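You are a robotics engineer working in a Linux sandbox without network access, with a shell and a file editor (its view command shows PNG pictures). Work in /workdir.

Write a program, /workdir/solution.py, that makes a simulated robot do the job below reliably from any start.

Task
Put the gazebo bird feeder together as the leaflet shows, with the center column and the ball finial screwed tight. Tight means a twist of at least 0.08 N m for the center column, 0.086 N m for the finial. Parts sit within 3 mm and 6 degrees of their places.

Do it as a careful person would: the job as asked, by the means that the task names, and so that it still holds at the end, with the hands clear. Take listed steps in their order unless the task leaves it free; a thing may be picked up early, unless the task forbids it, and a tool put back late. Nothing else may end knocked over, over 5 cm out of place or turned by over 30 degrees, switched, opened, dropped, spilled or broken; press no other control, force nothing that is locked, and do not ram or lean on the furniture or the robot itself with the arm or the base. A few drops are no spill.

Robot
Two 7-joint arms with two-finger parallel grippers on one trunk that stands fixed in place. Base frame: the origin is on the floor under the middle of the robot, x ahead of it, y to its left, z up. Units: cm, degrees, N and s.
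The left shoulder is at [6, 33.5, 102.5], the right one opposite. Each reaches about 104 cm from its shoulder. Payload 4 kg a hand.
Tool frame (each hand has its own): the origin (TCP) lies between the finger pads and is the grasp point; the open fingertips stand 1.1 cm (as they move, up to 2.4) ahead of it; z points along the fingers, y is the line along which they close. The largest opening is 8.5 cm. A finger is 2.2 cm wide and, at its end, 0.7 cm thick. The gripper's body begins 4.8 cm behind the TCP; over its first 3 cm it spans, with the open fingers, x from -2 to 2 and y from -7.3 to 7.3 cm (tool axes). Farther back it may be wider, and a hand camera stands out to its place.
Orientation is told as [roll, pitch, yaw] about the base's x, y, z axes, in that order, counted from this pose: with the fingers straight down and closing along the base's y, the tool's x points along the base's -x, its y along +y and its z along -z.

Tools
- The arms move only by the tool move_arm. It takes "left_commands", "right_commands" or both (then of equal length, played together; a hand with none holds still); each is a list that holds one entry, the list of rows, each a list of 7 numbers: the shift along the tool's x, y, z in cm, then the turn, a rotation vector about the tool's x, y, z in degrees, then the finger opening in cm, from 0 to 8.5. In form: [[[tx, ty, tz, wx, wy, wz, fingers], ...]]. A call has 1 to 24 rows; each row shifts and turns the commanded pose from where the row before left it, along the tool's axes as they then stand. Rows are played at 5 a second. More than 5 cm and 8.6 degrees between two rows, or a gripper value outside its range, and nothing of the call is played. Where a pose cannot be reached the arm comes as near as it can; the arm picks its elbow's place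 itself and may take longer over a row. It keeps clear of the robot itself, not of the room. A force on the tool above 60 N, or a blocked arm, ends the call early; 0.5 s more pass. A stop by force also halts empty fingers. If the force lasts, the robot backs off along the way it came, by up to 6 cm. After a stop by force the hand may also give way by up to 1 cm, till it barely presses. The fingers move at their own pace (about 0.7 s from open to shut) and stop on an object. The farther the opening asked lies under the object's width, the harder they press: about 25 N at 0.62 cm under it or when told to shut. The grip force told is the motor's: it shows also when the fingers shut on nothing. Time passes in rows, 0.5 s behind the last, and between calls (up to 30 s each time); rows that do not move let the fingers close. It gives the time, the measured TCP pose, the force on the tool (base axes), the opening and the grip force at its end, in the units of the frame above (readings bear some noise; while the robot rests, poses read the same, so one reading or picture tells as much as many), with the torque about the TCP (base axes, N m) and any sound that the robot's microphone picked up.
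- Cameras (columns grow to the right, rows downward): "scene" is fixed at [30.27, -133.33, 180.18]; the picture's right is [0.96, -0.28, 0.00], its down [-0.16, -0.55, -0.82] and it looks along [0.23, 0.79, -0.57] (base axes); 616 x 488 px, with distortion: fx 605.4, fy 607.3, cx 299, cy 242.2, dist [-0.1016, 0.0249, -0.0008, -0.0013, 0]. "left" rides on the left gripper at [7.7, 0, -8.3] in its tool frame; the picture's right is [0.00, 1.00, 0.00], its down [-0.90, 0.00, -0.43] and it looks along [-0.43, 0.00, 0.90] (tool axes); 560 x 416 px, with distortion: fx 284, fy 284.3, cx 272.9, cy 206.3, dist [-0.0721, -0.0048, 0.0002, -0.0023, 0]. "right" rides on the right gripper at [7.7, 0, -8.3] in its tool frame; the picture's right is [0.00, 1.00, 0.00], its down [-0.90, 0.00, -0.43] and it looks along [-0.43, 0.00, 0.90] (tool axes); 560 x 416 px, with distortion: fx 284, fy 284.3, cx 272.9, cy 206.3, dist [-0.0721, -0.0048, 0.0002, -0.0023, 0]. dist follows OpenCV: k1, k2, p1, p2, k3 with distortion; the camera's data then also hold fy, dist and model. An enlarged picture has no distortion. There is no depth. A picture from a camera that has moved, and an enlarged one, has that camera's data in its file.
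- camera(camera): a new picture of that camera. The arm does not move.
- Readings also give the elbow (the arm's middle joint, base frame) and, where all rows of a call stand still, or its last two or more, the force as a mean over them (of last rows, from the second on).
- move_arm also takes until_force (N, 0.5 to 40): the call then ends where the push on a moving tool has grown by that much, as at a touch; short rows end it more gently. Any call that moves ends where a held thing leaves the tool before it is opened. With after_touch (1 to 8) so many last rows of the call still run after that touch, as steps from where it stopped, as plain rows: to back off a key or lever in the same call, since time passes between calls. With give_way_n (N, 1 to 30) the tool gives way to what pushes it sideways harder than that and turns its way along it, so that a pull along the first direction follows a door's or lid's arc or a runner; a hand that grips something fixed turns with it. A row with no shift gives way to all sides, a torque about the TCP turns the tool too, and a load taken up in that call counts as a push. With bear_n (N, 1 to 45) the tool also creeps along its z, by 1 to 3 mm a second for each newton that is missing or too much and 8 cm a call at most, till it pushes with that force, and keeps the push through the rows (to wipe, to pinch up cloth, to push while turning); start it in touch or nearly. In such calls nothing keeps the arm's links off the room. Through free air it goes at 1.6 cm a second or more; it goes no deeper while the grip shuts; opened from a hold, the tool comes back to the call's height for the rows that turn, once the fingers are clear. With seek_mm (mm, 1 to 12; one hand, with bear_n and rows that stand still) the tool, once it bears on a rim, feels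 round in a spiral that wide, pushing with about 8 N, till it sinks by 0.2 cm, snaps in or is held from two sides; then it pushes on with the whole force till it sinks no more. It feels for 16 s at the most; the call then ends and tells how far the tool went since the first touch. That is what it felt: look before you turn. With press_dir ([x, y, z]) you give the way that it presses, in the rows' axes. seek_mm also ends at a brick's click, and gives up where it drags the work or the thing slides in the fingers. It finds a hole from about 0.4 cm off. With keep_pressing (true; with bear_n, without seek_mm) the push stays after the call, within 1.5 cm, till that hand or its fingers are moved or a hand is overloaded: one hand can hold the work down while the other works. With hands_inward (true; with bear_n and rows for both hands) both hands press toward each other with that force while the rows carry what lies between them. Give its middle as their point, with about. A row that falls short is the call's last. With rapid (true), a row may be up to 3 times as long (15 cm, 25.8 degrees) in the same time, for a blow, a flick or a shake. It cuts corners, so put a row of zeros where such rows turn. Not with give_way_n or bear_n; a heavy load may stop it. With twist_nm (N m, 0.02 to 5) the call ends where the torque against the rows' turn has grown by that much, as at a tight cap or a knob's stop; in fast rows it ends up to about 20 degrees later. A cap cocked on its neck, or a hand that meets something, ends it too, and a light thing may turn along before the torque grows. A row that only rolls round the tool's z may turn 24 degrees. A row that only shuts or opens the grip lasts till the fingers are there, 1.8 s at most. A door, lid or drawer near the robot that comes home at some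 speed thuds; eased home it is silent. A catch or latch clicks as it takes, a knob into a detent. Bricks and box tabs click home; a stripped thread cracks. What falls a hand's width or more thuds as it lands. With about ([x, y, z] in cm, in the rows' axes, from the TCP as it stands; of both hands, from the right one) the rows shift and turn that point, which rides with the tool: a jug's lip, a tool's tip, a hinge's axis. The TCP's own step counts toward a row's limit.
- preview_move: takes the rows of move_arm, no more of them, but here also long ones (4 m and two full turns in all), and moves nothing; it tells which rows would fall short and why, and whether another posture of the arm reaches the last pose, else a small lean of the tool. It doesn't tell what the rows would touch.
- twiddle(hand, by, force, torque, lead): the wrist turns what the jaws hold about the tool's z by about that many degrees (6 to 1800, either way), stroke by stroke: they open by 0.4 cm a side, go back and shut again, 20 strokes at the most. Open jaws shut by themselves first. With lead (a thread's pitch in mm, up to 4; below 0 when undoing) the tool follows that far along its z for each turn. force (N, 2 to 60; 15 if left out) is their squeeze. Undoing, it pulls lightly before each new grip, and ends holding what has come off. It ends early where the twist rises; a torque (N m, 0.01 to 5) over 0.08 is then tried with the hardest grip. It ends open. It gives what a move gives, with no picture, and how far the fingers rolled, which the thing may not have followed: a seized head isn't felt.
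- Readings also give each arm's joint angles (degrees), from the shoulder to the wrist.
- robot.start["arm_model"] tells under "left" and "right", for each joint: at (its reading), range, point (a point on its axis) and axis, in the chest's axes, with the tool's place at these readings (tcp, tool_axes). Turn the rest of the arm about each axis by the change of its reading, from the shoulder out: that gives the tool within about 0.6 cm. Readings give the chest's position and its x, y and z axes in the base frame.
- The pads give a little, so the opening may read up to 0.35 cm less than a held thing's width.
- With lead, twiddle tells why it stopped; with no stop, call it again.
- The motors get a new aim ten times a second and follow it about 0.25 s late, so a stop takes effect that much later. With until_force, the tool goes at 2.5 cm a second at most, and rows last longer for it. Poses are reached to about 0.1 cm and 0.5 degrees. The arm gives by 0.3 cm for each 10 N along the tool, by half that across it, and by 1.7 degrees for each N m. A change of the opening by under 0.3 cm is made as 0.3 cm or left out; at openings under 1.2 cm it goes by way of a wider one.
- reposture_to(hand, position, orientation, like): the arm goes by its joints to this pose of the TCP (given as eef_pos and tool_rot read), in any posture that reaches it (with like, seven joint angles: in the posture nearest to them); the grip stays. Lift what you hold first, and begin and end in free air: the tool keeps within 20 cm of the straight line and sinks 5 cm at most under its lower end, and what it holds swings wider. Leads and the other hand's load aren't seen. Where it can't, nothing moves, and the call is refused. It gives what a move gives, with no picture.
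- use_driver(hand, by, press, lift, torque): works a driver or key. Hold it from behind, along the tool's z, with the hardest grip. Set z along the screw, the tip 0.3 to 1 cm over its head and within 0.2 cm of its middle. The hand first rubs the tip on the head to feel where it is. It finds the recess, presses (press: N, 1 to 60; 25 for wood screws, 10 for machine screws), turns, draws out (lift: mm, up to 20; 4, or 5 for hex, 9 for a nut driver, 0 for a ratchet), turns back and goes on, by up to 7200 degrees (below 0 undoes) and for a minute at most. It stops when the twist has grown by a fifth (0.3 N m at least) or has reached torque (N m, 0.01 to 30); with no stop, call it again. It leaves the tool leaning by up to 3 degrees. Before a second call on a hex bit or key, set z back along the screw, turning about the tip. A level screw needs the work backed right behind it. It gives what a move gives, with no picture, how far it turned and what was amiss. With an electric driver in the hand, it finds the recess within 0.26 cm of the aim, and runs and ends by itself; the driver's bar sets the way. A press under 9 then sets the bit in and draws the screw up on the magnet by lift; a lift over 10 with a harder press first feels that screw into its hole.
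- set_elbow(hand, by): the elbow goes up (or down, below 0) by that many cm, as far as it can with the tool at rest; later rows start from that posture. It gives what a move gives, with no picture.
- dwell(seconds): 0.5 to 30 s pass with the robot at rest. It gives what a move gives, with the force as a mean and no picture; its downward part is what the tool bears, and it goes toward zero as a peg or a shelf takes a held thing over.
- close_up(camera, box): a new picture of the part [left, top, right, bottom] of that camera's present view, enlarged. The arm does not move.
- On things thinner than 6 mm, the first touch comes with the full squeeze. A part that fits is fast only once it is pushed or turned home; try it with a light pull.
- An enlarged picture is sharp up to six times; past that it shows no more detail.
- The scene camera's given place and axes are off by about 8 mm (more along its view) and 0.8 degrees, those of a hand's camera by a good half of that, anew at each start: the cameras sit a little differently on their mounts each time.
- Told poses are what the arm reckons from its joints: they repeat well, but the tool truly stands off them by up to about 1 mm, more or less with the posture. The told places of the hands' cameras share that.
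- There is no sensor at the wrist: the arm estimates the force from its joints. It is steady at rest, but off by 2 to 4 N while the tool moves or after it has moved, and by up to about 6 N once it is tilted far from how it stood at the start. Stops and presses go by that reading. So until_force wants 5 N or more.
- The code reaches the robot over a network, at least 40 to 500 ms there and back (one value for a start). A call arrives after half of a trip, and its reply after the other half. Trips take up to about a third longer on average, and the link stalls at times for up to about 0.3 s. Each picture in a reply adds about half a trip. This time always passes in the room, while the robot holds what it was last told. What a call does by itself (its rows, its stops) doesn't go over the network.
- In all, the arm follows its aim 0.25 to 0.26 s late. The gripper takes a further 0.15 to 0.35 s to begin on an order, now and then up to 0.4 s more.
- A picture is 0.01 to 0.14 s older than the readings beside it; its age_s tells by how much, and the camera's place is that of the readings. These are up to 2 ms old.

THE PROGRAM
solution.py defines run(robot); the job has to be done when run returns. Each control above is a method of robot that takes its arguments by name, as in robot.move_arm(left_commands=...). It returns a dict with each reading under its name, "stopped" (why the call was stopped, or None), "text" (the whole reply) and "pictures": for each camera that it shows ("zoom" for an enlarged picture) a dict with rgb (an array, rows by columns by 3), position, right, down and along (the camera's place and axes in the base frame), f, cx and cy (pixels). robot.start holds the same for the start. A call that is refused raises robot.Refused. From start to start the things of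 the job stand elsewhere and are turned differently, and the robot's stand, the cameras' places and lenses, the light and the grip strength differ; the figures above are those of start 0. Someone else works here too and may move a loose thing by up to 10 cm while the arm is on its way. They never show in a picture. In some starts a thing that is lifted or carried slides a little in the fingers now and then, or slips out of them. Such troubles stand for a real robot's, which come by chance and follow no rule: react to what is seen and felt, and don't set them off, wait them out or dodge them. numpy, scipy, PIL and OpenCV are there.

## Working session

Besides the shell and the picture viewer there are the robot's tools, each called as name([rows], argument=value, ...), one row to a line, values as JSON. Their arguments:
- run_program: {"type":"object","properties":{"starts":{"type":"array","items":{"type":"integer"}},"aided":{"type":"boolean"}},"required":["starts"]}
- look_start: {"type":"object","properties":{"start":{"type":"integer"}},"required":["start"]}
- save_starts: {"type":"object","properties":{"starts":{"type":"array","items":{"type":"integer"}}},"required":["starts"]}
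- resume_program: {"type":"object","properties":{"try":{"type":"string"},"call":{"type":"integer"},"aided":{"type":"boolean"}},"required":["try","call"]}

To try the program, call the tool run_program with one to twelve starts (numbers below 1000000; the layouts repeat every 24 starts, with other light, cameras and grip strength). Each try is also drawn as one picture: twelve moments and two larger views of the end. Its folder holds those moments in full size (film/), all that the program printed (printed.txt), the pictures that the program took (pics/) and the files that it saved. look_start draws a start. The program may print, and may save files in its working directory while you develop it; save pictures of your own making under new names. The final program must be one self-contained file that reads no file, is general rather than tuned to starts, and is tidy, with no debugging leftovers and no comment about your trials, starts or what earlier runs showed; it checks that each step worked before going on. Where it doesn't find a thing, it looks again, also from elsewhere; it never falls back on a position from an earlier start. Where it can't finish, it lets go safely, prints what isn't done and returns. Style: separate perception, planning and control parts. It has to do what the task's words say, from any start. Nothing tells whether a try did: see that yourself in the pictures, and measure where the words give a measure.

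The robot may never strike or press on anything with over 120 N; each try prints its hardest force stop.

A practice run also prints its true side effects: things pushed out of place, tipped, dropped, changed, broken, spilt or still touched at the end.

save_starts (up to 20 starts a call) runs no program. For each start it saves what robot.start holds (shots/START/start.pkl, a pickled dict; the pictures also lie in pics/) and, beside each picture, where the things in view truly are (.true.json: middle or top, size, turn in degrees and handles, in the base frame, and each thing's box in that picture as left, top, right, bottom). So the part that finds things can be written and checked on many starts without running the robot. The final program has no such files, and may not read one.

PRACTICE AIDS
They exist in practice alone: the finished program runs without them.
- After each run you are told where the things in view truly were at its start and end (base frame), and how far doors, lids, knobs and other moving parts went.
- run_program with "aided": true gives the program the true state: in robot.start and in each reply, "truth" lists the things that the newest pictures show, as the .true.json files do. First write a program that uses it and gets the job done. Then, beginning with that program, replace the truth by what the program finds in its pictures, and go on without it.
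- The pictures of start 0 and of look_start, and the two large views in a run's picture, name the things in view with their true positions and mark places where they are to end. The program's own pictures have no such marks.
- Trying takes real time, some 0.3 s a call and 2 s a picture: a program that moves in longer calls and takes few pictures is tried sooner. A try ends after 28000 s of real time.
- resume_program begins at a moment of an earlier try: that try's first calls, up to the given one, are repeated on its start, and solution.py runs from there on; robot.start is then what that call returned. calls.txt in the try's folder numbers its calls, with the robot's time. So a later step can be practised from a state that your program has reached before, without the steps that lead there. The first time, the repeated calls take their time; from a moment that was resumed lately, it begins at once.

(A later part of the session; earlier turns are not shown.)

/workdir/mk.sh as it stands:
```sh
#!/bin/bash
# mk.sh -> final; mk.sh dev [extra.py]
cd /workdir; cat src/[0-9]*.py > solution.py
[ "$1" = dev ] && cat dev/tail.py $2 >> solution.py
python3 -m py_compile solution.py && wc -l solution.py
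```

```bash
cd /workdir && cat src/50_job.py
```

```text
# ======================================================================================================
# The job
# ======================================================================================================

LOOKOUTS = [[((64, 16, 102), 85, 5), ((58, 16, 112), 0, 27), ((60, 10, 102), -135, 5)],
            [((52, 34, 103), -100, 5), ((72, 34, 104), 20, 30), ((68, 4, 104), -30, 30)]]
NUDGES = [np.zeros(3)] * 2 + [*(0.08 * heading(np.array([0, 180, 90, 270]))), *(0.16 * heading(SIX_WAYS + 30))]
SEEN = 0.45
ATTEMPTS = 7


class Job:
    """Knows where everything is, and puts the feeder together step by step.

    A thing is loose, rides in a rack or on the base, or is missing. Strays are parts that have left their first
    place, so that they may have come to lie any way.
    """

    def __init__(self, robot):
        self.arms = Rig(robot).arms
        self.missing = [Thing(kind, Frame()) for kind in (BASE, RING, ROOF, RAILING_RACK, POST_RACK, TUBE, FINIAL)]
        self.base = self.missing[0]
        self.loose, self.strays = [], set()
        self.steps, self.fitted = list(STEPS), {}
        self.part = self.origin = None
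        self.setbacks = 0

    @property
    def things(self):
        return families(self.loose)

    @property
    def step(self):
        return self.steps[0]

    @property
    def seat(self):
        return self.base.frame * self.step.seat

    def spare(self, kind):
        return [thing for thing in self.things if thing.kind is kind and thing not in self.base.riders]

    def carrier(self, part):
        return next(thing for thing in self.loose + self.missing if part in thing.family)

    def single_out(self, part):
        """Count the part as a thing of its own, no longer as a rider."""
        self.strays.add(part)
        if self.carrier(part) is not part:
            self.carrier(part).riders.remove(part)
            self.loose.append(part)

    # Looking

    def look_around(self, lookouts):
        views, lowest = [], self.seat.out(self.step.kind.shape.corners)[:, 2].max() + 5
        for side, arm in self.arms.items():
            if not arm.load:
                home = tool_frame(parked(side).p, 0)
                for (x, y, z), azimuth, tilt in lookouts:
                    if azimuth < 0 < arm.tool.yaw * SIDES[side] - 90:
                        arm.glide(home, 4.5)
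                    arm.glide(tool_frame((x, y * SIDES[side], max(z, lowest)), azimuth * SIDES[side], tilt), 4.5)
                    views.append(arm.look())
                arm.glide(home, 4.5)
                arm.park(self.things)
        return views

    def look_closely(self, thing):
        """Views of a thing and of what lies around it, from all sides."""
        views, things = [], self.things + [thing]
        for side, arm in self.arms.items():
            if not arm.load:
                for lookout in plan_tour(side, thing, [view.camera.p for view in views], things, arm.other.limbs):
                    arm.travel(lookout, things)
                    views.append(arm.look(np.vstack([thing.skin + shift for shift in polygon(7, 0)])))
                arm.park(things)
        return [view for view in views if view]

    def survey(self):
        """Calibrate the cameras and find the kit."""
        for arm in self.arms.values():
            arm.reposture()
        views = self.look_around(LOOKOUTS[0])
        calibrate(views)
        self.take_stock(views)

    def take_stock(self, views):
        """See which things are still in their places, and look for the others, also from elsewhere."""
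        resting = [thing for thing in self.loose if all(thing is not arm.load for arm in self.arms.values())]
        for thing in resting:
            share, count = confirm(thing, views, self.things)
            if self.may_have_fallen(thing) or share < SEEN and (count > 30 or thing is self.part):
                self.loose.remove(thing)
                self.missing.append(thing)
        if not self.find_missing(views) and not self.find_missing(views + self.look_around(LOOKOUTS[1])):
            self.strays.update(thing for thing in resting if thing in self.missing and not thing.kind.contents)
            raise Mishap(f"the {self.missing[0].kind.name} is nowhere to be seen")
        rider = self.lost_rider(views)
        if rider:
            if rider in self.fitted:
                self.steps.insert(0, self.fitted.pop(rider))
            self.single_out(rider)
            self.take_stock(views)

    def lost_rider(self, views):
        """The part in work if it has left its rack, or one of those fitted last that has left its seat, or None."""
        if self.part and self.part not in self.loose and support([self.part], views, self.things)[0] < 0.3:
            return self.part
        for part in [part for part in self.base.riders if part.kind is self.base.riders[-1].kind]:
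            share, count = support([part], views, self.things)
            if share < 0.2 and count > 100:
                return part
        return None

    def may_have_fallen(self, thing):
        return thing in self.strays and thing is not self.base and (thing is self.part or thing in self.missing)

    def find_missing(self, views):
        for thing in sorted(self.missing, key=lambda thing: (self.may_have_fallen(thing), -len(thing.skin))):
            last_seen = thing.frame
            share = find(thing, views, self.things)
            if self.may_have_fallen(thing):
                share = self.trace(thing, last_seen, views)
            if share >= SEEN:
                self.missing.remove(thing)
                self.loose.append(thing)
            else:
                thing.move_to(last_seen)
        return not self.missing

    def trace(self, part, start, views):
        """Find out how a part has landed: roughly from the views, and then from close by. Gives its support."""
        hints, overviews = [part.frame, start], views[::len(LOOKOUTS[0])]
        if part is self.part:
            hints += [self.origin, self.seat, self.seat.shifted(UP * self.step.thread)]
        if find_fallen(part, start, hints, views, self.things) < SEEN:
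            part.move_to(start.shifted(UP * -headroom(part.kind.shape, start)))
        return find_fallen(part, start, hints, self.look_closely(part) + overviews, self.things)

    def observe(self, arm):
        """Views of the base and the part in work: from the working hand, and from the other where it sees them."""
        watcher = arm.other
        lookout = plan_lookout(watcher.side, watcher.tool, self.part, self.things + [arm.hand], arm.limbs)
        if lookout is not None:
            watcher.glide(lookout)
        points = skins([self.part] + self.base.family)
        return [view for view in (arm.look(points), watcher.look(points)) if view]

    def track_base(self, views, *guesses):
        track([(Guess.resting(self.base, 0.15, 1), Guess.resting(self.base, 0.8, 12)), *guesses], views, self.things)
        if support(self.base.family, views, self.things)[0] < SEEN:
            raise Mishap("the base is not where it was")

    def measure(self, arm):
        """See how the held part stands to the base."""
        self.track_base(self.observe(arm), arm.load_guesses)

    def inspect(self, arm):
        """See that the part stands over its seat, and give how high."""
        part, views = self.part, self.observe(arm)
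        height = part.frame.p[2] - self.seat.p[2]
        self.track_base(views)
        part.move_to(self.seat.shifted(UP * height))
        upright = Guess(part, part.frame, (0.06, 0.06, 0.3, 0.4, 0.4, 1))
        if self.step.thread:
            search(upright, views, self.things)
        else:
            track([(upright, Guess(part, part.frame, (0.2, 0.2, 0.6, 3, 3, 3)))], views, self.things)
        if support([part], views, self.things)[0] < 0.3 or not self.seated(part):
            raise Mishap(f"the {part.kind.name} does not sit in its place")
        return part.frame.p[2] - self.seat.p[2]

    def seated(self, part):
        """Whether the part sits in the present step's seat, or on its thread if it has one."""
        offset = self.seat.inverse() * part.frame
        return max(length(offset.p[:2]), abs(offset.p[2])) < 0.35 + self.step.thread and arccos(offset.z[2]) < 5

    # Handling

    def take(self, transfer):
        """Go to a part, look where exactly it is, and grip it."""
        arm, part = self.arms[transfer.side], transfer.part
        carrier, hold = self.carrier(part), part.frame.inverse() * transfer.pick
        self.part, self.origin, self.setbacks = part, part.frame, 0
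        arm.other.park(self.things)
        arm.opening = transfer.grasp.opening
        arm.travel(transfer.pick * STAND_OFF, self.things)
        arm.raise_elbow()
        views = [arm.look(np.vstack([part.skin, near(skins(carrier.family), part.middle, 9)]))]
        track([(Guess.resting(carrier, 0.15, 1), Guess.resting(carrier, 0.8, 6))], views, self.things)
        if support(carrier.family, views, self.things)[0] < SEEN:
            raise Mishap(f"the {part.kind.name} is not where it was")
        arm.close_in(part.frame * hold, transfer.grasp)
        if not arm.grip():
            raise Mishap(f"the fingers did not close on the {part.kind.name}")
        self.single_out(part)
        miss = arm.tool.inverse() * part.frame * hold
        part.move_to(arm.tool * Frame(miss.p * (1, 0, 1), turn(turn_of(miss.R) * Y_AXIS)) * hold.inverse())
        arm.load = part
        return arm

    def placing(self, arm, goal, rise):
        place = plan_place(arm.side, arm.tool, arm.load, arm.grasp, goal, rise, self.things)
        if place is None:
            raise Mishap(f"the {arm.load.kind.name} sits too badly in the fingers")
        return place

    def carry(self, arm, place, rise):
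        arm.travel(place.shifted(UP * rise), self.things)
        arm.raise_elbow()

    def fetch(self, transfer, rise):
        arm = self.take(transfer)
        arm.glide(arm.tool.shifted(UP * LIFT), 0.7)
        self.carry(arm, transfer.place, rise)
        return arm

    def set_down(self, arm, goal):
        """Lower the held part onto the table, and leave it there."""
        part = arm.load
        if unsteadiness(part.kind, goal):
            track([arm.load_guesses], self.observe(arm), self.things)
            arm.glide(self.placing(arm, goal, 0).shifted(UP * 1.5), 0.7)
        place = self.placing(arm, goal, 0).shifted(UP * -0.1)
        if not (arm.feel(place, 7, 0.3) or arm.feel(place, 7, 0.3)) and arm.tool.p[2] > place.p[2] + 1:
            raise Mishap(f"the {part.kind.name} does not come down onto the table")
        arm.leave()
        part.move_to(goal)

    def put_down(self, arm):
        goal = plan_put_down(arm.side, arm.tool, arm.load, arm.grasp, self.things)
        if goal is None:
            raise Mishap(f"there is no room to put the {arm.load.kind.name} down")
        self.carry(arm, self.placing(arm, goal, LIFT), LIFT)
        self.set_down(arm, goal)

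    def insert(self, arm):
        """Lower the held part onto its seat, looking again and trying a hair aside where it catches."""
        part, step = arm.load, self.step
        poise = step.engage + 0.7
        if step.entry > poise + 2:
            self.measure(arm)
            place = self.placing(arm, self.seat, step.entry)
            arm.travel(place.shifted(UP * step.entry), self.things)
            for height in (step.entry - 0.6, poise):
                station = place.shifted(UP * height)
                if not (arm.feel(station, 8) or arm.feel(station, 6)):
                    raise Mishap(f"the {part.kind.name} met something on its way down")
        for nudge in NUDGES:
            self.measure(arm)
            place = self.placing(arm, self.seat, step.entry).shifted(nudge)
            foot = (place * arm.tool.inverse() * part.frame).p
            arm.glide(place.shifted(UP * (poise - 0.15)), 0.4)
            arm.glide(arm.tool.shifted(foot + UP * (step.engage + 0.2) - part.frame.p), 0.2)
            arm.feel(arm.tool.shifted(foot - UP * 0.25 - part.frame.p), 6, 0.15)
            if self.seated(part):
                return arm.leave()
            arm.glide(arm.tool.shifted(UP * max(poise + foot[2] - part.frame.p[2], 0.7)), 0.4)
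        raise Mishap(f"the {part.kind.name} does not go into its seat")

    def screw(self):
        """Turn the part down in rounds, until it has had its due turns and has given three signs of being tight.

        A sign is a round on the seat that takes it no deeper, or that takes the twist asked for more than the first.
        """
        step, plan = self.step, plan_strokes(self.part, self.things)
        if plan is None:
            raise Mishap(f"no hand can turn the {step.kind.name}")
        side, grasp, hold, sweep = plan
        arm = self.arms[side]
        arm.other.park(self.things)
        arm.opening = grasp.opening
        self.carry(arm, Frame(self.part.frame.p) * spin(-sweep) * hold * STAND_OFF, 0)
        height, turns, due, signs, torques = self.inspect(arm), 0, 0, 0, []
        while turns < step.turns + 8:
            axis, far = Frame(self.seat.p + UP * height), height > 0.25
            if far or not turns:
                due = turns + step.turns * height / step.thread + 1
            strokes = round((720 if far else 360) / sweep)
            arm.close_in(axis * spin(-sweep) * hold, grasp)
            torques.append(arm.wind(axis, hold, sweep, strokes))
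            arm.leave()
            turns += strokes * sweep / 360
            before, height = height, self.inspect(arm)
            if height < 0.2:
                signs += int(before - height < 0.04) + int(torques[-1] - torques[0] > step.twist)
            if signs >= 3 and turns >= due:
                return
        raise Mishap(f"the {step.kind.name} does not screw down")

    # The order of work

    def make_room(self):
        """Shift the base to where the arms reach it well, with the finial out of its way."""
        shift = plan_site(self.base, self.steps, [t for t in self.things if t.kind is not FINIAL])
        cleared = self.clear_site(shift.goal if shift else self.base.frame)
        if not cleared:
            shift = plan_site(self.base, self.steps, self.things)
        if shift:
            arm = self.take(shift)
            arm.glide(arm.tool.shifted(UP * 0.6), 0.3)
            arm.glide((shift.goal * self.base.frame.inverse() * arm.tool).shifted(UP * 0.6), 1.0)
            self.set_down(arm, shift.goal)
            if not cleared:
                self.clear_site(shift.goal)

    def clear_site(self, site):
        """Set the finial aside if the base would meet it on its way to the site or hem it in. Tells if it is clear."""
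        last, (finial,) = STEPS[-1], self.spare(FINIAL)
        swept = [Thing(BASE, frame) for frame in between(self.base.frame, site, 3)]
        later = swept + [t for t in self.things if t is not finial and t not in self.base.family] \
            + [Thing(step.kind, site * step.seat) for step in STEPS[:-1]]
        direct = clearance(FINIAL.shape, finial.frame[None], skins(swept))[0] > 2.5 \
            and plan_step([last], site, later, [finial])
        if direct and direct.cost < 4:
            return True
        return self.set_aside(finial, site * last.seat, last.entry, later) or bool(direct)

    def set_aside(self, part, goal, rise, later):
        transfer = plan_aside(part, goal, rise, self.things, later)
        if transfer:
            self.set_down(self.fetch(transfer, LIFT), transfer.goal)
        return bool(transfer)

    def lay_anew(self, part):
        return self.set_aside(part, self.seat, self.step.entry, [thing for thing in self.things if thing is not part])

    def plan_fetch(self):
        """How to fetch the next part, a stray first. If no hand can, it is laid down anew or the base is shifted."""
        parts = self.spare(self.step.kind)
        for part in [part for part in parts if part in self.strays]:
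            for tries_left in (2, 1, 0):
                transfer = plan_step(self.steps[:1], self.base.frame, self.things, [part])
                if transfer and transfer.cost < 5 or not (tries_left and toppled(part) and self.lay_anew(part)):
                    break
            if transfer:
                return transfer
        for remedy in (self.make_room, lambda: self.lay_anew(parts[0]), None):
            transfer = plan_step(self.steps, self.base.frame, self.things, parts)
            if transfer:
                return transfer
            if remedy:
                remedy()
        raise Mishap(f"no hand can bring the {self.step.kind.name} to its seat")

    def fit_part(self):
        """Bring the next part to its seat, screw it down if it has a thread, and see that it sits there."""
        step, sitting = self.step, [part for part in self.spare(self.step.kind) if self.seated(part)]
        arm = next((arm for arm in self.arms.values() if arm.load), self.arms["left"])
        if arm.load:
            self.carry(arm, self.placing(arm, self.seat, step.entry), step.entry)
        elif sitting:
            self.part = sitting[0]
        else:
            arm = self.fetch(self.plan_fetch(), step.entry)
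        if arm.load:
            self.insert(arm)
        if step.turns:
            self.screw()
        else:
            self.inspect(arm)
        self.part.move_to(self.seat)
        self.loose.remove(self.part)
        self.base.riders.append(self.part)
        self.fitted[self.part] = self.steps.pop(0)
        self.part = None

    def withdraw(self):
        """Bring both hands up and out of the way. A part that is only being carried stays in its hand."""
        for arm in sorted(self.arms.values(), key=lambda arm: arm.tool.p[2]):
            if arm.grasp and arm.load in (None, self.base):
                arm.leave()
            arm.rise()
            arm.park(self.things)

    def recover(self):
        """After a mishap: withdraw, see where everything is now, and put down a part that gives trouble again."""
        self.withdraw()
        self.take_stock(self.look_around(LOOKOUTS[0]))
        self.setbacks += 1
        for arm in self.arms.values():
            if arm.load and (self.setbacks > 1 or arm.load.kind is not self.step.kind):
                self.put_down(arm)

    def persist(self, action):
        for attempt in range(1, ATTEMPTS + 1):
            try:
                if attempt > 1:
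                    self.recover()
                return action()
            except Mishap as mishap:
                if attempt == ATTEMPTS:
                    raise
                print(f"Looking again, as {mishap}.")

    def assemble(self):
        while self.steps:
            self.persist(self.fit_part)

    def stand_clear(self):
        """End with empty hands, away from the work."""
        for _ in range(3):
            with contextlib.suppress(Mishap):
                self.withdraw()
                for arm in self.arms.values():
                    if arm.load:
                        self.put_down(arm)
                        self.withdraw()
                return

    def run(self):
        try:
            self.persist(self.survey)
            self.persist(self.make_room)
            self.assemble()
            print("The bird feeder is put together.")
        except Mishap as mishap:
            print(f"Stopped, as {mishap}. Not done: {', '.join(step.kind.name for step in self.steps)}.")
        self.stand_clear()


def run(robot):
    Job(robot).run()
```

```bash
cd /workdir && cat src/20_perception.py
```

```text
# ======================================================================================================
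# Perception: colours tell roughly where a thing lies, its edges tell exactly
# ======================================================================================================

CELL = 0.5
TABLE_GRID = np.moveaxis(np.mgrid[42:108:CELL, -70:70:CELL, TABLE:TABLE + 1][..., 0], 0, -1)
WORK_AREA = TABLE_GRID[12:-12:4, 8:-8:4].reshape(-1, 3)
VIEW_DOUBT = np.full(6, 0.04)
MOUNT_DOUBT = np.array([0.3, 0.3, 0.8, 0.5, 0.5, 0.5])
EDGE_WAYS = 8
DARK = 40


class View:
    """An enlarged picture with its camera's place, and the robot's hands as they stood."""

    def __init__(self, picture, side, mounts, hands):
        u, _, vt = np.linalg.svd(np.array([picture["right"], picture["down"], picture["along"]]).T)
        self.told = Frame(picture["position"], u @ vt)
        self.side, self.mounts, self.hands = side, mounts, hands
        self.correct(mounts[side])
        self.focal, self.centre = picture["f"], np.array([picture["cx"], picture["cy"]])
        self.rgb = cv2.GaussianBlur(np.asarray(picture["rgb"], np.float32), (0, 0), 0.9)
        self.size = np.array(self.rgb.shape[1::-1])
        self.slopes = np.gradient(np.log(self.rgb + DARK), axis=(1, 0))
        self.grain = max(float(np.median(length(np.hypot(*self.slopes)))), 0.004)
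        self.edge_maps = {}

    def correct(self, correction):
        self.correction, self.camera = correction, self.told * Frame.step(correction)

    def project(self, points):
        """Pixels of the points, and the cm that a pixel spans there."""
        local = self.camera.into(points)
        scale = np.maximum(local[..., 2], 1.0) / self.focal
        return local[..., :2] / scale[..., None] + self.centre, scale

    def shows(self, pixels):
        return ((pixels > 3) & (pixels < self.size - 4)).all(-1)

    def read(self, layers, pixels, layer=0):
        u, v = np.moveaxis(np.clip(pixels.round(), 0, self.size - 1).astype(int), -1, 0)
        return layers[layer, v, u]

    def edge_map(self, slack):
        """For each direction, how clearly an edge runs that way within so many pixels, from 0 to 255."""
        if 0 not in self.edge_maps:
            normals = heading(np.arange(EDGE_WAYS) * 180 / EDGE_WAYS + 90).astype(np.float32)
            across = np.array([length(self.slopes[0] * x + self.slopes[1] * y) for x, y, _ in normals])
            excess = np.maximum(across - 1.8 * np.roll(across, EDGE_WAYS // 2, 0) - self.grain, 0)
            self.edge_maps[0] = (255 * excess / (excess + 2 * self.grain)).round().astype(np.uint8)
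        if slack not in self.edge_maps:
            disc = cv2.getStructuringElement(cv2.MORPH_ELLIPSE, (2 * slack + 1, 2 * slack + 1))
            self.edge_maps[slack] = np.array([cv2.GaussianBlur(cv2.dilate(layer, disc), (0, 0), slack * 0.6)
                                              for layer in self.edge_maps[0]])
        return self.edge_maps[slack]

    def edginess(self, points, tangents, slack):
        """How clearly the picture has each of these edges, give or take slack cm."""
        pixels, scale = self.project(points)
        way = bearing(self.project(points + 0.05 * tangents)[0] - pixels) * EDGE_WAYS / 180
        layers = self.edge_map(int(min(slack / np.median(scale), 20)))
        return self.read(layers, pixels, way.round().astype(int) % EDGE_WAYS) / 255 * self.shows(pixels)

    def nearest_edges(self, points, tangents, reach):
        """For each model edge: the direction across it, how many cm off the picture's edge lies, and how surely."""
        pixels, scale = self.project(points)
        run = unit(self.project(points + 0.05 * tangents)[0] - pixels)
        across = run[:, ::-1] * (-1, 1)
        span = max(reach / np.median(scale), 2.0)
        steps = np.arange(-np.ceil(span) - 2, np.ceil(span) + 3)
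        grid = (pixels[:, None] + across[:, None] * steps[:, None]).astype(np.float32)
        profile = np.mean([cv2.remap(self.rgb, grid + (k * run[:, None]).astype(np.float32), None, cv2.INTER_CUBIC,
                                     borderMode=cv2.BORDER_REPLICATE) for k in (-1.5, 0, 1.5)], 0)
        slope = length(profile[:, 2:] - profile[:, :-2]) / 2
        before, peak, after, steps = slope[:, :-2], slope[:, 1:-1], slope[:, 2:], steps[2:-2]
        contrast = peak / (profile[:, 2:-2].mean(2) + DARK)
        strength = ((peak >= before) & (peak > after)) * np.clip(contrast / self.grain / 4 - 0.35, 0, 1)
        best = np.arange(len(points)), (strength * np.exp(-(steps / span) ** 2)).argmax(1)
        offset = steps[best[1]] + (before - after)[best] / np.minimum((before - 2 * peak + after)[best], -1e-9) / 2
        normal = np.c_[across, -(across * (pixels - self.centre)).sum(1) / self.focal] @ self.camera.R.T
        return normal, offset * scale, strength[best] * self.shows(pixels), np.hypot(0.04, 0.4 * scale)

    def sees(self, points, things):
        return self.shows(self.project(points)[0]) & in_sight(self.camera.p, points, self.hands + things)

    def edges_of(self, members, things):
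        """Points and directions of the members' edges that this view can show."""
        outlines = [(m.frame, *m.kind.shape.outline(m.frame.into(self.camera.p))) for m in members]
        points = np.vstack([frame.out(p[0]) for frame, p, _ in outlines])
        tangents = np.vstack([t[0] @ frame.R.T for frame, _, t in outlines])
        seen = self.sees(points, list({*things, *members}))
        seen &= length(np.cross(tangents, unit(points - self.camera.p))) > 0.25
        return points[seen], tangents[seen]

    def colours(self):
        """For each colour of the kit, how much each pixel has it. The table top is the standard."""
        spots = WORK_AREA[self.sees(WORK_AREA, [])]
        table = self.read(self.rgb[None], self.project(spots)[0]) if len(spots) > 20 else self.rgb.reshape(-1, 3)
        red, green, blue = np.moveaxis(np.log((self.rgb + 4) / (np.percentile(table, 40, 0) + 4)), -1, 0)

        def above(value, low, high):
            return np.clip((value - low) / (high - low), 0, 1)[None].astype(np.float16)

        warm, leafy = above(red - blue, 0.25, 0.5), above(green - np.maximum(red, blue), 0.05, 0.2)
        plain = (1 - warm) * (1 - leafy)
        return {"white": plain * above(green, 0.3, 0.7), "wood": warm * above(red, 0.0, 0.4), "green": leafy,
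                "brown": warm * above(-green, -0.4, 0.0),
                "glass": (1 - warm) * above(green - red, 0.02, 0.1) * above(blue - green, -0.2, -0.1)}

    def without(self, things):
        """A copy of the view in which the things' edges are rubbed out and their colours tell nothing."""
        points, tangents = self.edges_of(things, things)
        strokes = self.project(np.stack([points - 0.3 * tangents, points + 0.3 * tangents], 1))[0]
        kept = cv2.polylines(free_map(self, [])[0], strokes.round().astype(np.int32), False, 0, 3)
        rest = copy.copy(self)
        rest.edge_maps = {0: self.edge_map(0) * kept}
        rest.colours = {colour: np.where(free_map(self, [t for t in things if t.kind.colour == colour]), layer, 0.4)
                        for colour, layer in self.colours.items()}
        return rest


def in_sight(eye, points, things):
    """Which of the points none of the things hides from the eye."""
    seen = np.ones(len(points), bool)
    for thing in things:
        if seen.any():
            start = eye + 2.5 * unit(points[seen] - eye)
            margin = 0.15 if thing.kind.name == "hand" else -0.06
            seen[seen] = ~thing.kind.shape.hides(thing.frame.into(start), thing.frame.into(points[seen]), margin)
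    return seen


@dataclass
class Guess:
    """A thing whose placement is in doubt by so much: shifts along, and turns about, the axes."""
    thing: Thing
    axes: Frame
    doubt: tuple

    @staticmethod
    def resting(thing, shift, yaw):
        return Guess(thing, Frame(thing.middle), (shift, shift, 0.03, 0.01, 0.01, yaw))

    @staticmethod
    def held(thing, tool, slide, swing):
        """Between the pads a thing can slide and swing, and only a ball can roll as well."""
        roll = swing / 2 if thing.kind is FINIAL else 0.12
        return Guess(thing, tool * Frame(UP), (slide, 0.03, slide, roll, swing, roll))


def best_step(members, axes, doubt, views, things):
    """The step, within the doubt, that brings the members' edges into best agreement with the pictures."""
    edges = [(view, *view.edges_of(members, things)) for view in views]
    stride = 1 + sum(len(points) for _, points, _ in edges) // 300
    edges = [(view, points[::stride], tangents[::stride]) for view, points, tangents in edges if len(points)]
    best = np.zeros((1, 6))
    for spread in (1.0, 0.35, 0.12) if edges else ():
        trials = np.vstack([best, best[DICE.integers(len(best), size=700)] + DICE.normal(0, spread, (700, 6))])
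        motions = axes.motion(trials * doubt)
        slack = 0.3 * spread * max(doubt[:3])
        scores = np.hstack([view.edginess(motions.out(points), tangents @ motions.R.swapaxes(1, 2), slack)
                            for view, points, tangents in edges]).mean(1) - 0.004 * (trials ** 2).sum(1)
        best = trials[np.argsort(-scores)[:10]]
    return best[0] * doubt


def search(guess, views, things):
    """Move the guessed thing to the best place within its doubt."""
    guess.thing.move(guess.axes.motion(best_step(guess.thing.family, guess.axes, guess.doubt, views, things)))
    fit([guess], views, things, (0.25, 0.15, 0.1))


def fit(guesses, views, things, reaches=(0.3, 0.2, 0.12, 0.08), free_mounts=False):
    """Lay the guessed things' edges on those in the pictures by robust least squares.

    Each view's place is an unknown too and, with free_mounts, so is how each camera sits on its hand.
    """
    mounts = views[0].mounts
    sides = list(mounts) if free_mounts else []
    doubt = np.array([g.doubt for g in guesses] + [VIEW_DOUBT] * len(views) + [MOUNT_DOUBT] * len(sides))
    state = np.array([np.zeros(6)] * len(guesses) + [view.correction - mounts[view.side] for view in views]
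                     + [mounts[side] for side in sides])
    origins = [guess.thing.frame for guess in guesses]

    def effect(axes, points, normals):
        normals = normals @ axes.R
        return np.c_[normals, np.radians(np.cross(axes.into(points), normals))]

    for reach in reaches:
        rows = []
        for (i, guess), (j, view) in itertools.product(enumerate(guesses), enumerate(views, len(guesses))):
            points, tangents = view.edges_of(guess.thing.family, things)
            if len(points):
                normals, *match = view.nearest_edges(points, tangents, reach)
                effects = np.zeros((len(points),) + state.shape)
                effects[:, i] = effect(guess.axes, points, normals)
                effects[:, j] = -effect(view.camera, points, normals)
                if free_mounts:
                    effects[:, sides.index(view.side) - len(sides)] = effects[:, j]
                rows.append((effects.reshape(len(points), -1), *match))
        if not rows:
            return
        effects, offsets, strength, noise = (np.concatenate(column) for column in zip(*rows))
        change = np.zeros(state.size)
        for tolerance in (reach, reach / 2, reach / 4):
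            misfit = (offsets - effects @ change) / np.maximum(tolerance, noise)
            weights = strength / noise ** 2 / (1 + misfit ** 2) ** 2
            change = np.linalg.solve(effects.T * weights @ effects + np.diag(doubt.ravel() ** -2.0),
                                     effects.T @ (weights * offsets) - (state / doubt ** 2).ravel())
        state = state + change.reshape(state.shape)
        mounts.update(zip(sides, state[len(guesses) + len(views):]))
        for guess, origin, step in zip(guesses, origins, state):
            guess.thing.move_to(guess.axes.motion(step) * origin)
        for view, step in zip(views, state[len(guesses):]):
            view.correct(mounts[view.side] + step)


def support(members, views, things):
    """The share of the members' edges that the pictures bear out, and how many edge points could be seen."""
    found = []
    for view in views:
        points, tangents = view.edges_of(members, things)
        if len(points):
            _, offsets, strength, noise = view.nearest_edges(points, tangents, 0.1)
            aligned = view.edginess(points, tangents, 0.1) > 0.1
            found += list(aligned & (abs(offsets) < 2.2 * noise) & (strength > 0.15))
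    return (np.mean(found) if found else 0.0), len(found)


def colour_scores(model, placements, views, things):
    """How well the model, placed each way on each cell of the table, covers its colours and leaves none around."""
    masks = [free_map(view, things) for view in views]

    @functools.cache
    def layer(colour, height):
        total = count = 0
        for view, mask in zip(views, masks):
            pixels = view.project(TABLE_GRID + UP * height)[0]
            free = view.shows(pixels) * view.read(mask, pixels).astype(np.float32)
            total, count = total + view.read(view.colours[colour], pixels) * free, count + free
        return np.pad(total / (count + 0.3), 50).astype(np.float32)

    skin = model.kind.shape.skin
    outward = unit(skin - skin.mean(0))
    fringe = np.vstack([skin + 1.5 * outward, skin - 1.5 * outward])
    heights = placements[0].out(fringe)[:, 2] - placements[0].out(skin)[:, 2].min()
    probes = [(fringe[(model.kind.shape.distance(fringe) > 0.8) & (abs(heights - 1) < 1.5)], model.kind.colour, -0.7)]
    colours = sorted({member.kind.colour for member in model.family})
    for colour in colours:
        points = np.vstack([m.skin * 0.9 + m.middle * 0.1 if m is model else m.skin * 0.4 + m.middle * 0.6
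                            for m in model.family if m.kind.colour == colour])
        probes.append((model.frame.into(points), colour, 1 / len(colours)))
    scores = np.zeros((len(placements),) + TABLE_GRID.shape[:2], np.float32)
    for points, colour, weight in probes:
        for score, placed in zip(scores, placements.out(DICE.permutation(points)[:90])):
            for i, j, height in (placed / (CELL, CELL, 1) + (50, 50, 0)).round().astype(int):
                score += weight / len(placed) * layer(colour, height)[i:i + len(score), j:j + score.shape[1]]
    return scores.reshape(len(placements), -1)


def free_map(view, things):
    """Marks the pixels that neither the hands nor the known things cover."""
    free = np.ones(view.size[::-1], np.uint8)
    for thing in view.hands + things:
        for piece in thing.kind.shape.pieces:
            pixels, scale = view.project(thing.frame.out(piece.points))
            if scale.min() * view.focal > 1.5:
                cv2.fillConvexPoly(free, cv2.convexHull(pixels.round().astype(np.int32)), 0)
    return free[None]


def edge_score(kind, frames, views, slack):
    total = count = 0
    for view in views:
        points, tangents = kind.shape.outline(frames.into(view.camera.p))
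        chosen = DICE.permutation(points.shape[1])[:80]
        points, tangents = frames.out(points[:, chosen]), tangents[:, chosen] @ frames.R.swapaxes(1, 2)
        total = total + view.edginess(points, tangents, slack).mean(1)
        count = count + view.shows(view.project(points)[0]).mean(1)
    return total / (count + 0.3)


def find(thing, views, things):
    """Look all over the table for the thing. Puts it at the likeliest place and gives its support there."""
    kind, findings = thing.kind, []
    widest = max(thing.family, key=lambda member: length(member.kind.shape.corners[:, :2]).max())
    seat = thing.frame.inverse() * widest.frame
    for rest in kind.rests:
        yaws = np.arange(0, 360, 7.5) if thing.riders else rest_yaws(kind, rest, 7.5)
        placements = spin(yaws) * centred(kind, rest)
        colours = colour_scores(widest, placements * seat, views, things)
        way, cell = top = np.unravel_index(np.argsort(-colours, None)[:1500], colours.shape)
        places, colours = TABLE_GRID.reshape(-1, 3)[cell], colours[top]
        frames = placements[way].shifted(places)
        scores = colours + edge_score(widest.kind, frames * seat, views, 0.4)
        for _ in range(4):
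            i = scores.argmax()
            thing.move_to(frames[i])
            for view in views:
                view.correct(view.mounts[view.side])
            search(Guess.resting(thing, 0.6, 5), views, things)
            share, count = support(thing.family, views, things)
            findings.append((share * count / (count + 20) + colours[i], thing.frame))
            scores[(length(places - places[i]) < 2.5) & (abs(wrap(way - way[i], len(yaws))) < 3)] = -np.inf
    frame = max(findings, key=lambda finding: finding[0])[1]
    return best_of(thing, frame * spin(np.arange(0, 360, kind.period if thing.riders else 360)), views, things)


@functools.cache
def colour_probes(kind):
    """Points just under a part's surface, and as many a little off it."""
    skin = kind.shape.skin
    chosen = DICE.permutation(skin)[:30]
    under = np.array([skin[length(skin - point) < 1.7].mean(0) for point in chosen])
    return np.vstack([under, chosen + 1.2 * unit(chosen - under)])


def likeness(kind, frames, start, views, things, slack):
    """How likely a part that fell from the start lies each way: by colour, edges, free room and nearness."""
    probes, total, count = frames.out(colour_probes(kind)), 0, 0
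    for view in views:
        pixels = view.project(probes)[0]
        shown = view.shows(pixels).astype(np.float32)
        total, count = total + view.read(view.colours[kind.colour], pixels) * shown, count + shown
    (within, around), points = np.split(total / (count + 0.5), 2, 1), np.split(probes, 2, 1)[0]
    buried = points[..., 2] < TABLE
    for thing in things:
        close = (abs(points - thing.middle) < np.ptp(thing.skin, axis=0) / 2).all(-1)
        buried[close] |= thing.kind.shape.distance(thing.frame.into(points[close])) < 0
    colour = (within * ~buried).mean(1) - 0.7 * around.mean(1)
    way = length((points - start.p)[..., :2]).min(1)
    return colour + 2.5 * edge_score(kind, frames, views, slack) - (way / 25) ** 2 + frames.z @ start.z / 10


def tumble(kind, start, shift, swing, views, things):
    """The likeliest placement of a part that fell from the start, straying and turning by about so much."""
    middle, count = Frame(kind.shape.skin.mean(0)), 5000
    agility = np.repeat([1, np.degrees(1.5 / length(middle.into(kind.shape.skin)).max())], 3)
    frames = start * middle.motion(DICE.normal(0, np.repeat([shift, swing], 3), (count, 6)))
    heights = max(headroom(kind.shape, start), 3) * DICE.uniform(0, 1, count) ** 2
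    frames = frames.shifted(along(UP, heights - headroom(kind.shape, frames)))
    for spread, kept in np.geomspace((min(swing / 15, 1.2), 200), (0.1, 10), 9):
        best = frames[np.argsort(-likeness(kind, frames, start, views, things, 0.08 + 0.3 * spread))[:int(kept)]]
        changes = middle.motion(DICE.normal(0, spread * DICE.uniform(0.2, 1.5, (1200, 1)), (1200, 6)) * agility)
        frames = Frame.join([best, best[DICE.integers(len(best), size=1200)] * changes])
    return frames[0]


def find_fallen(thing, start, hints, views, things):
    """Look for a part that fell from the start: at the hinted places, and standing or leaning any way around it.

    Puts it at the likeliest place and gives its support there.
    """
    kind, leftovers, findings = thing.kind, [view.without(things) for view in views], []

    def weigh(bonus):
        share, count = support([thing], leftovers, things)
        score = likeness(kind, thing.frame[None], start, leftovers, things, 0.1)[0]
        findings.append((score + 3 * share * count / (count + 10) + bonus, thing.frame))

    middle = Frame(kind.shape.skin.mean(0) * UP)
    upsets = middle * Frame(R=turn(along(Y_AXIS, np.arange(0, 360, 90 if kind is RAILING else 180)))) * middle.inverse()
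    landings = [tumble(kind, start, *spread, leftovers, things) for spread in ((1.5, 5), (2, 25), (4, 120), (10, 120))]
    for frame in Frame.join([landing * upsets for landing in landings + [thing.frame]]):
        thing.move_to(frame)
        for doubt in ((0.3, 0.3, 0.8, 4, 4, 4), (0.15, 0.15, 0.4, 2, 2, 2)):
            search(Guess(thing, thing.frame * middle, doubt), leftovers, things)
        weigh(0)
    for frame in hints:
        thing.move_to(frame)
        confirm(thing, leftovers, things)
        weigh(0.25)
    thing.move_to(grounded(kind.shape, max(findings, key=lambda finding: finding[0])[1]))
    return best_of(thing, [thing.frame], leftovers, things)


def calibrate(views):
    """Work out how the cameras sit on the hands, from the kit's larger things as they saw them from several sides."""
    for _ in range(2):
        found = []
        for thing in [Thing(kind, Frame()) for kind in (BASE, RING, ROOF, RAILING_RACK, POST_RACK)]:
            find(thing, views, families(found))
            found.append(thing)
        members = families(found)
        for view in views:
            view.correct(view.correction - best_step(members, view.camera, MOUNT_DOUBT, [view], members))
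        for reaches in ((0.6, 0.6, 0.4, 0.3), (0.5, 0.3, 0.2, 0.1, 0.1)):
            fit([Guess.resting(thing, 1, 5) for thing in found], views, members, reaches, free_mounts=True)


def track(guesses, views, things):
    """Update things from new views. Each comes with a narrow guess, and a wide one that counts if clearly better."""
    chosen = []
    for narrow, wide in guesses:
        thing, expected = narrow.thing, narrow.thing.frame
        fit([narrow], views, things)
        unmoved = support(thing.family, views, things)[0]
        search(wide, views, things)
        share, count = support(thing.family, views, things)
        moved = (share - unmoved) * count > 6 + 0.05 * count
        if not moved:
            thing.move_to(expected)
        chosen.append(wide if moved else narrow)
    fit(chosen, views, things)


def confirm(thing, views, things):
    """The support for the thing's being where it is thought to be."""
    fit([Guess.resting(thing, 0.15, 1)], views, things)
    return support(thing.family, views, things)


def best_of(thing, frames, views, things):
    """Put the thing at the one of these places that the pictures bear out best, and give its support there."""
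    findings = []
    for frame in frames:
        thing.move_to(frame)
        share, count = confirm(thing, views, things)
        findings.append((share * count / (count + 5), thing.frame))
    share, frame = max(findings, key=lambda finding: finding[0])
    thing.move_to(frame)
    return share
```

```bash
cd /workdir && diff -r src /tmp/src_035 && echo same; ./mk.sh && awk 'length>120' solution.py | wc -l; grep -n -i -E "truth|open\(|pickle|imwrite|\.save|debug|TODO|start [0-9]|trial " solution.py; grep -n "^import\|^from" solution.py; grep -n "print(" solution.py
```

```text
same
2026 solution.py
0
6:import contextlib
7:import copy
8:import functools
9:import itertools
10:from dataclasses import dataclass
12:import cv2
13:import numpy as np
14:from scipy.optimize import linear_sum_assignment
15:from scipy.sparse.csgraph import dijkstra
16:from scipy.spatial import ConvexHull
17:from scipy.spatial.transform import Rotation
1997:                print(f"Looking again, as {mishap}.")
2019:            print("The bird feeder is put together.")
2021:            print(f"Stopped, as {mishap}. Not done: {', '.join(step.kind.name for step in self.steps)}.")
```

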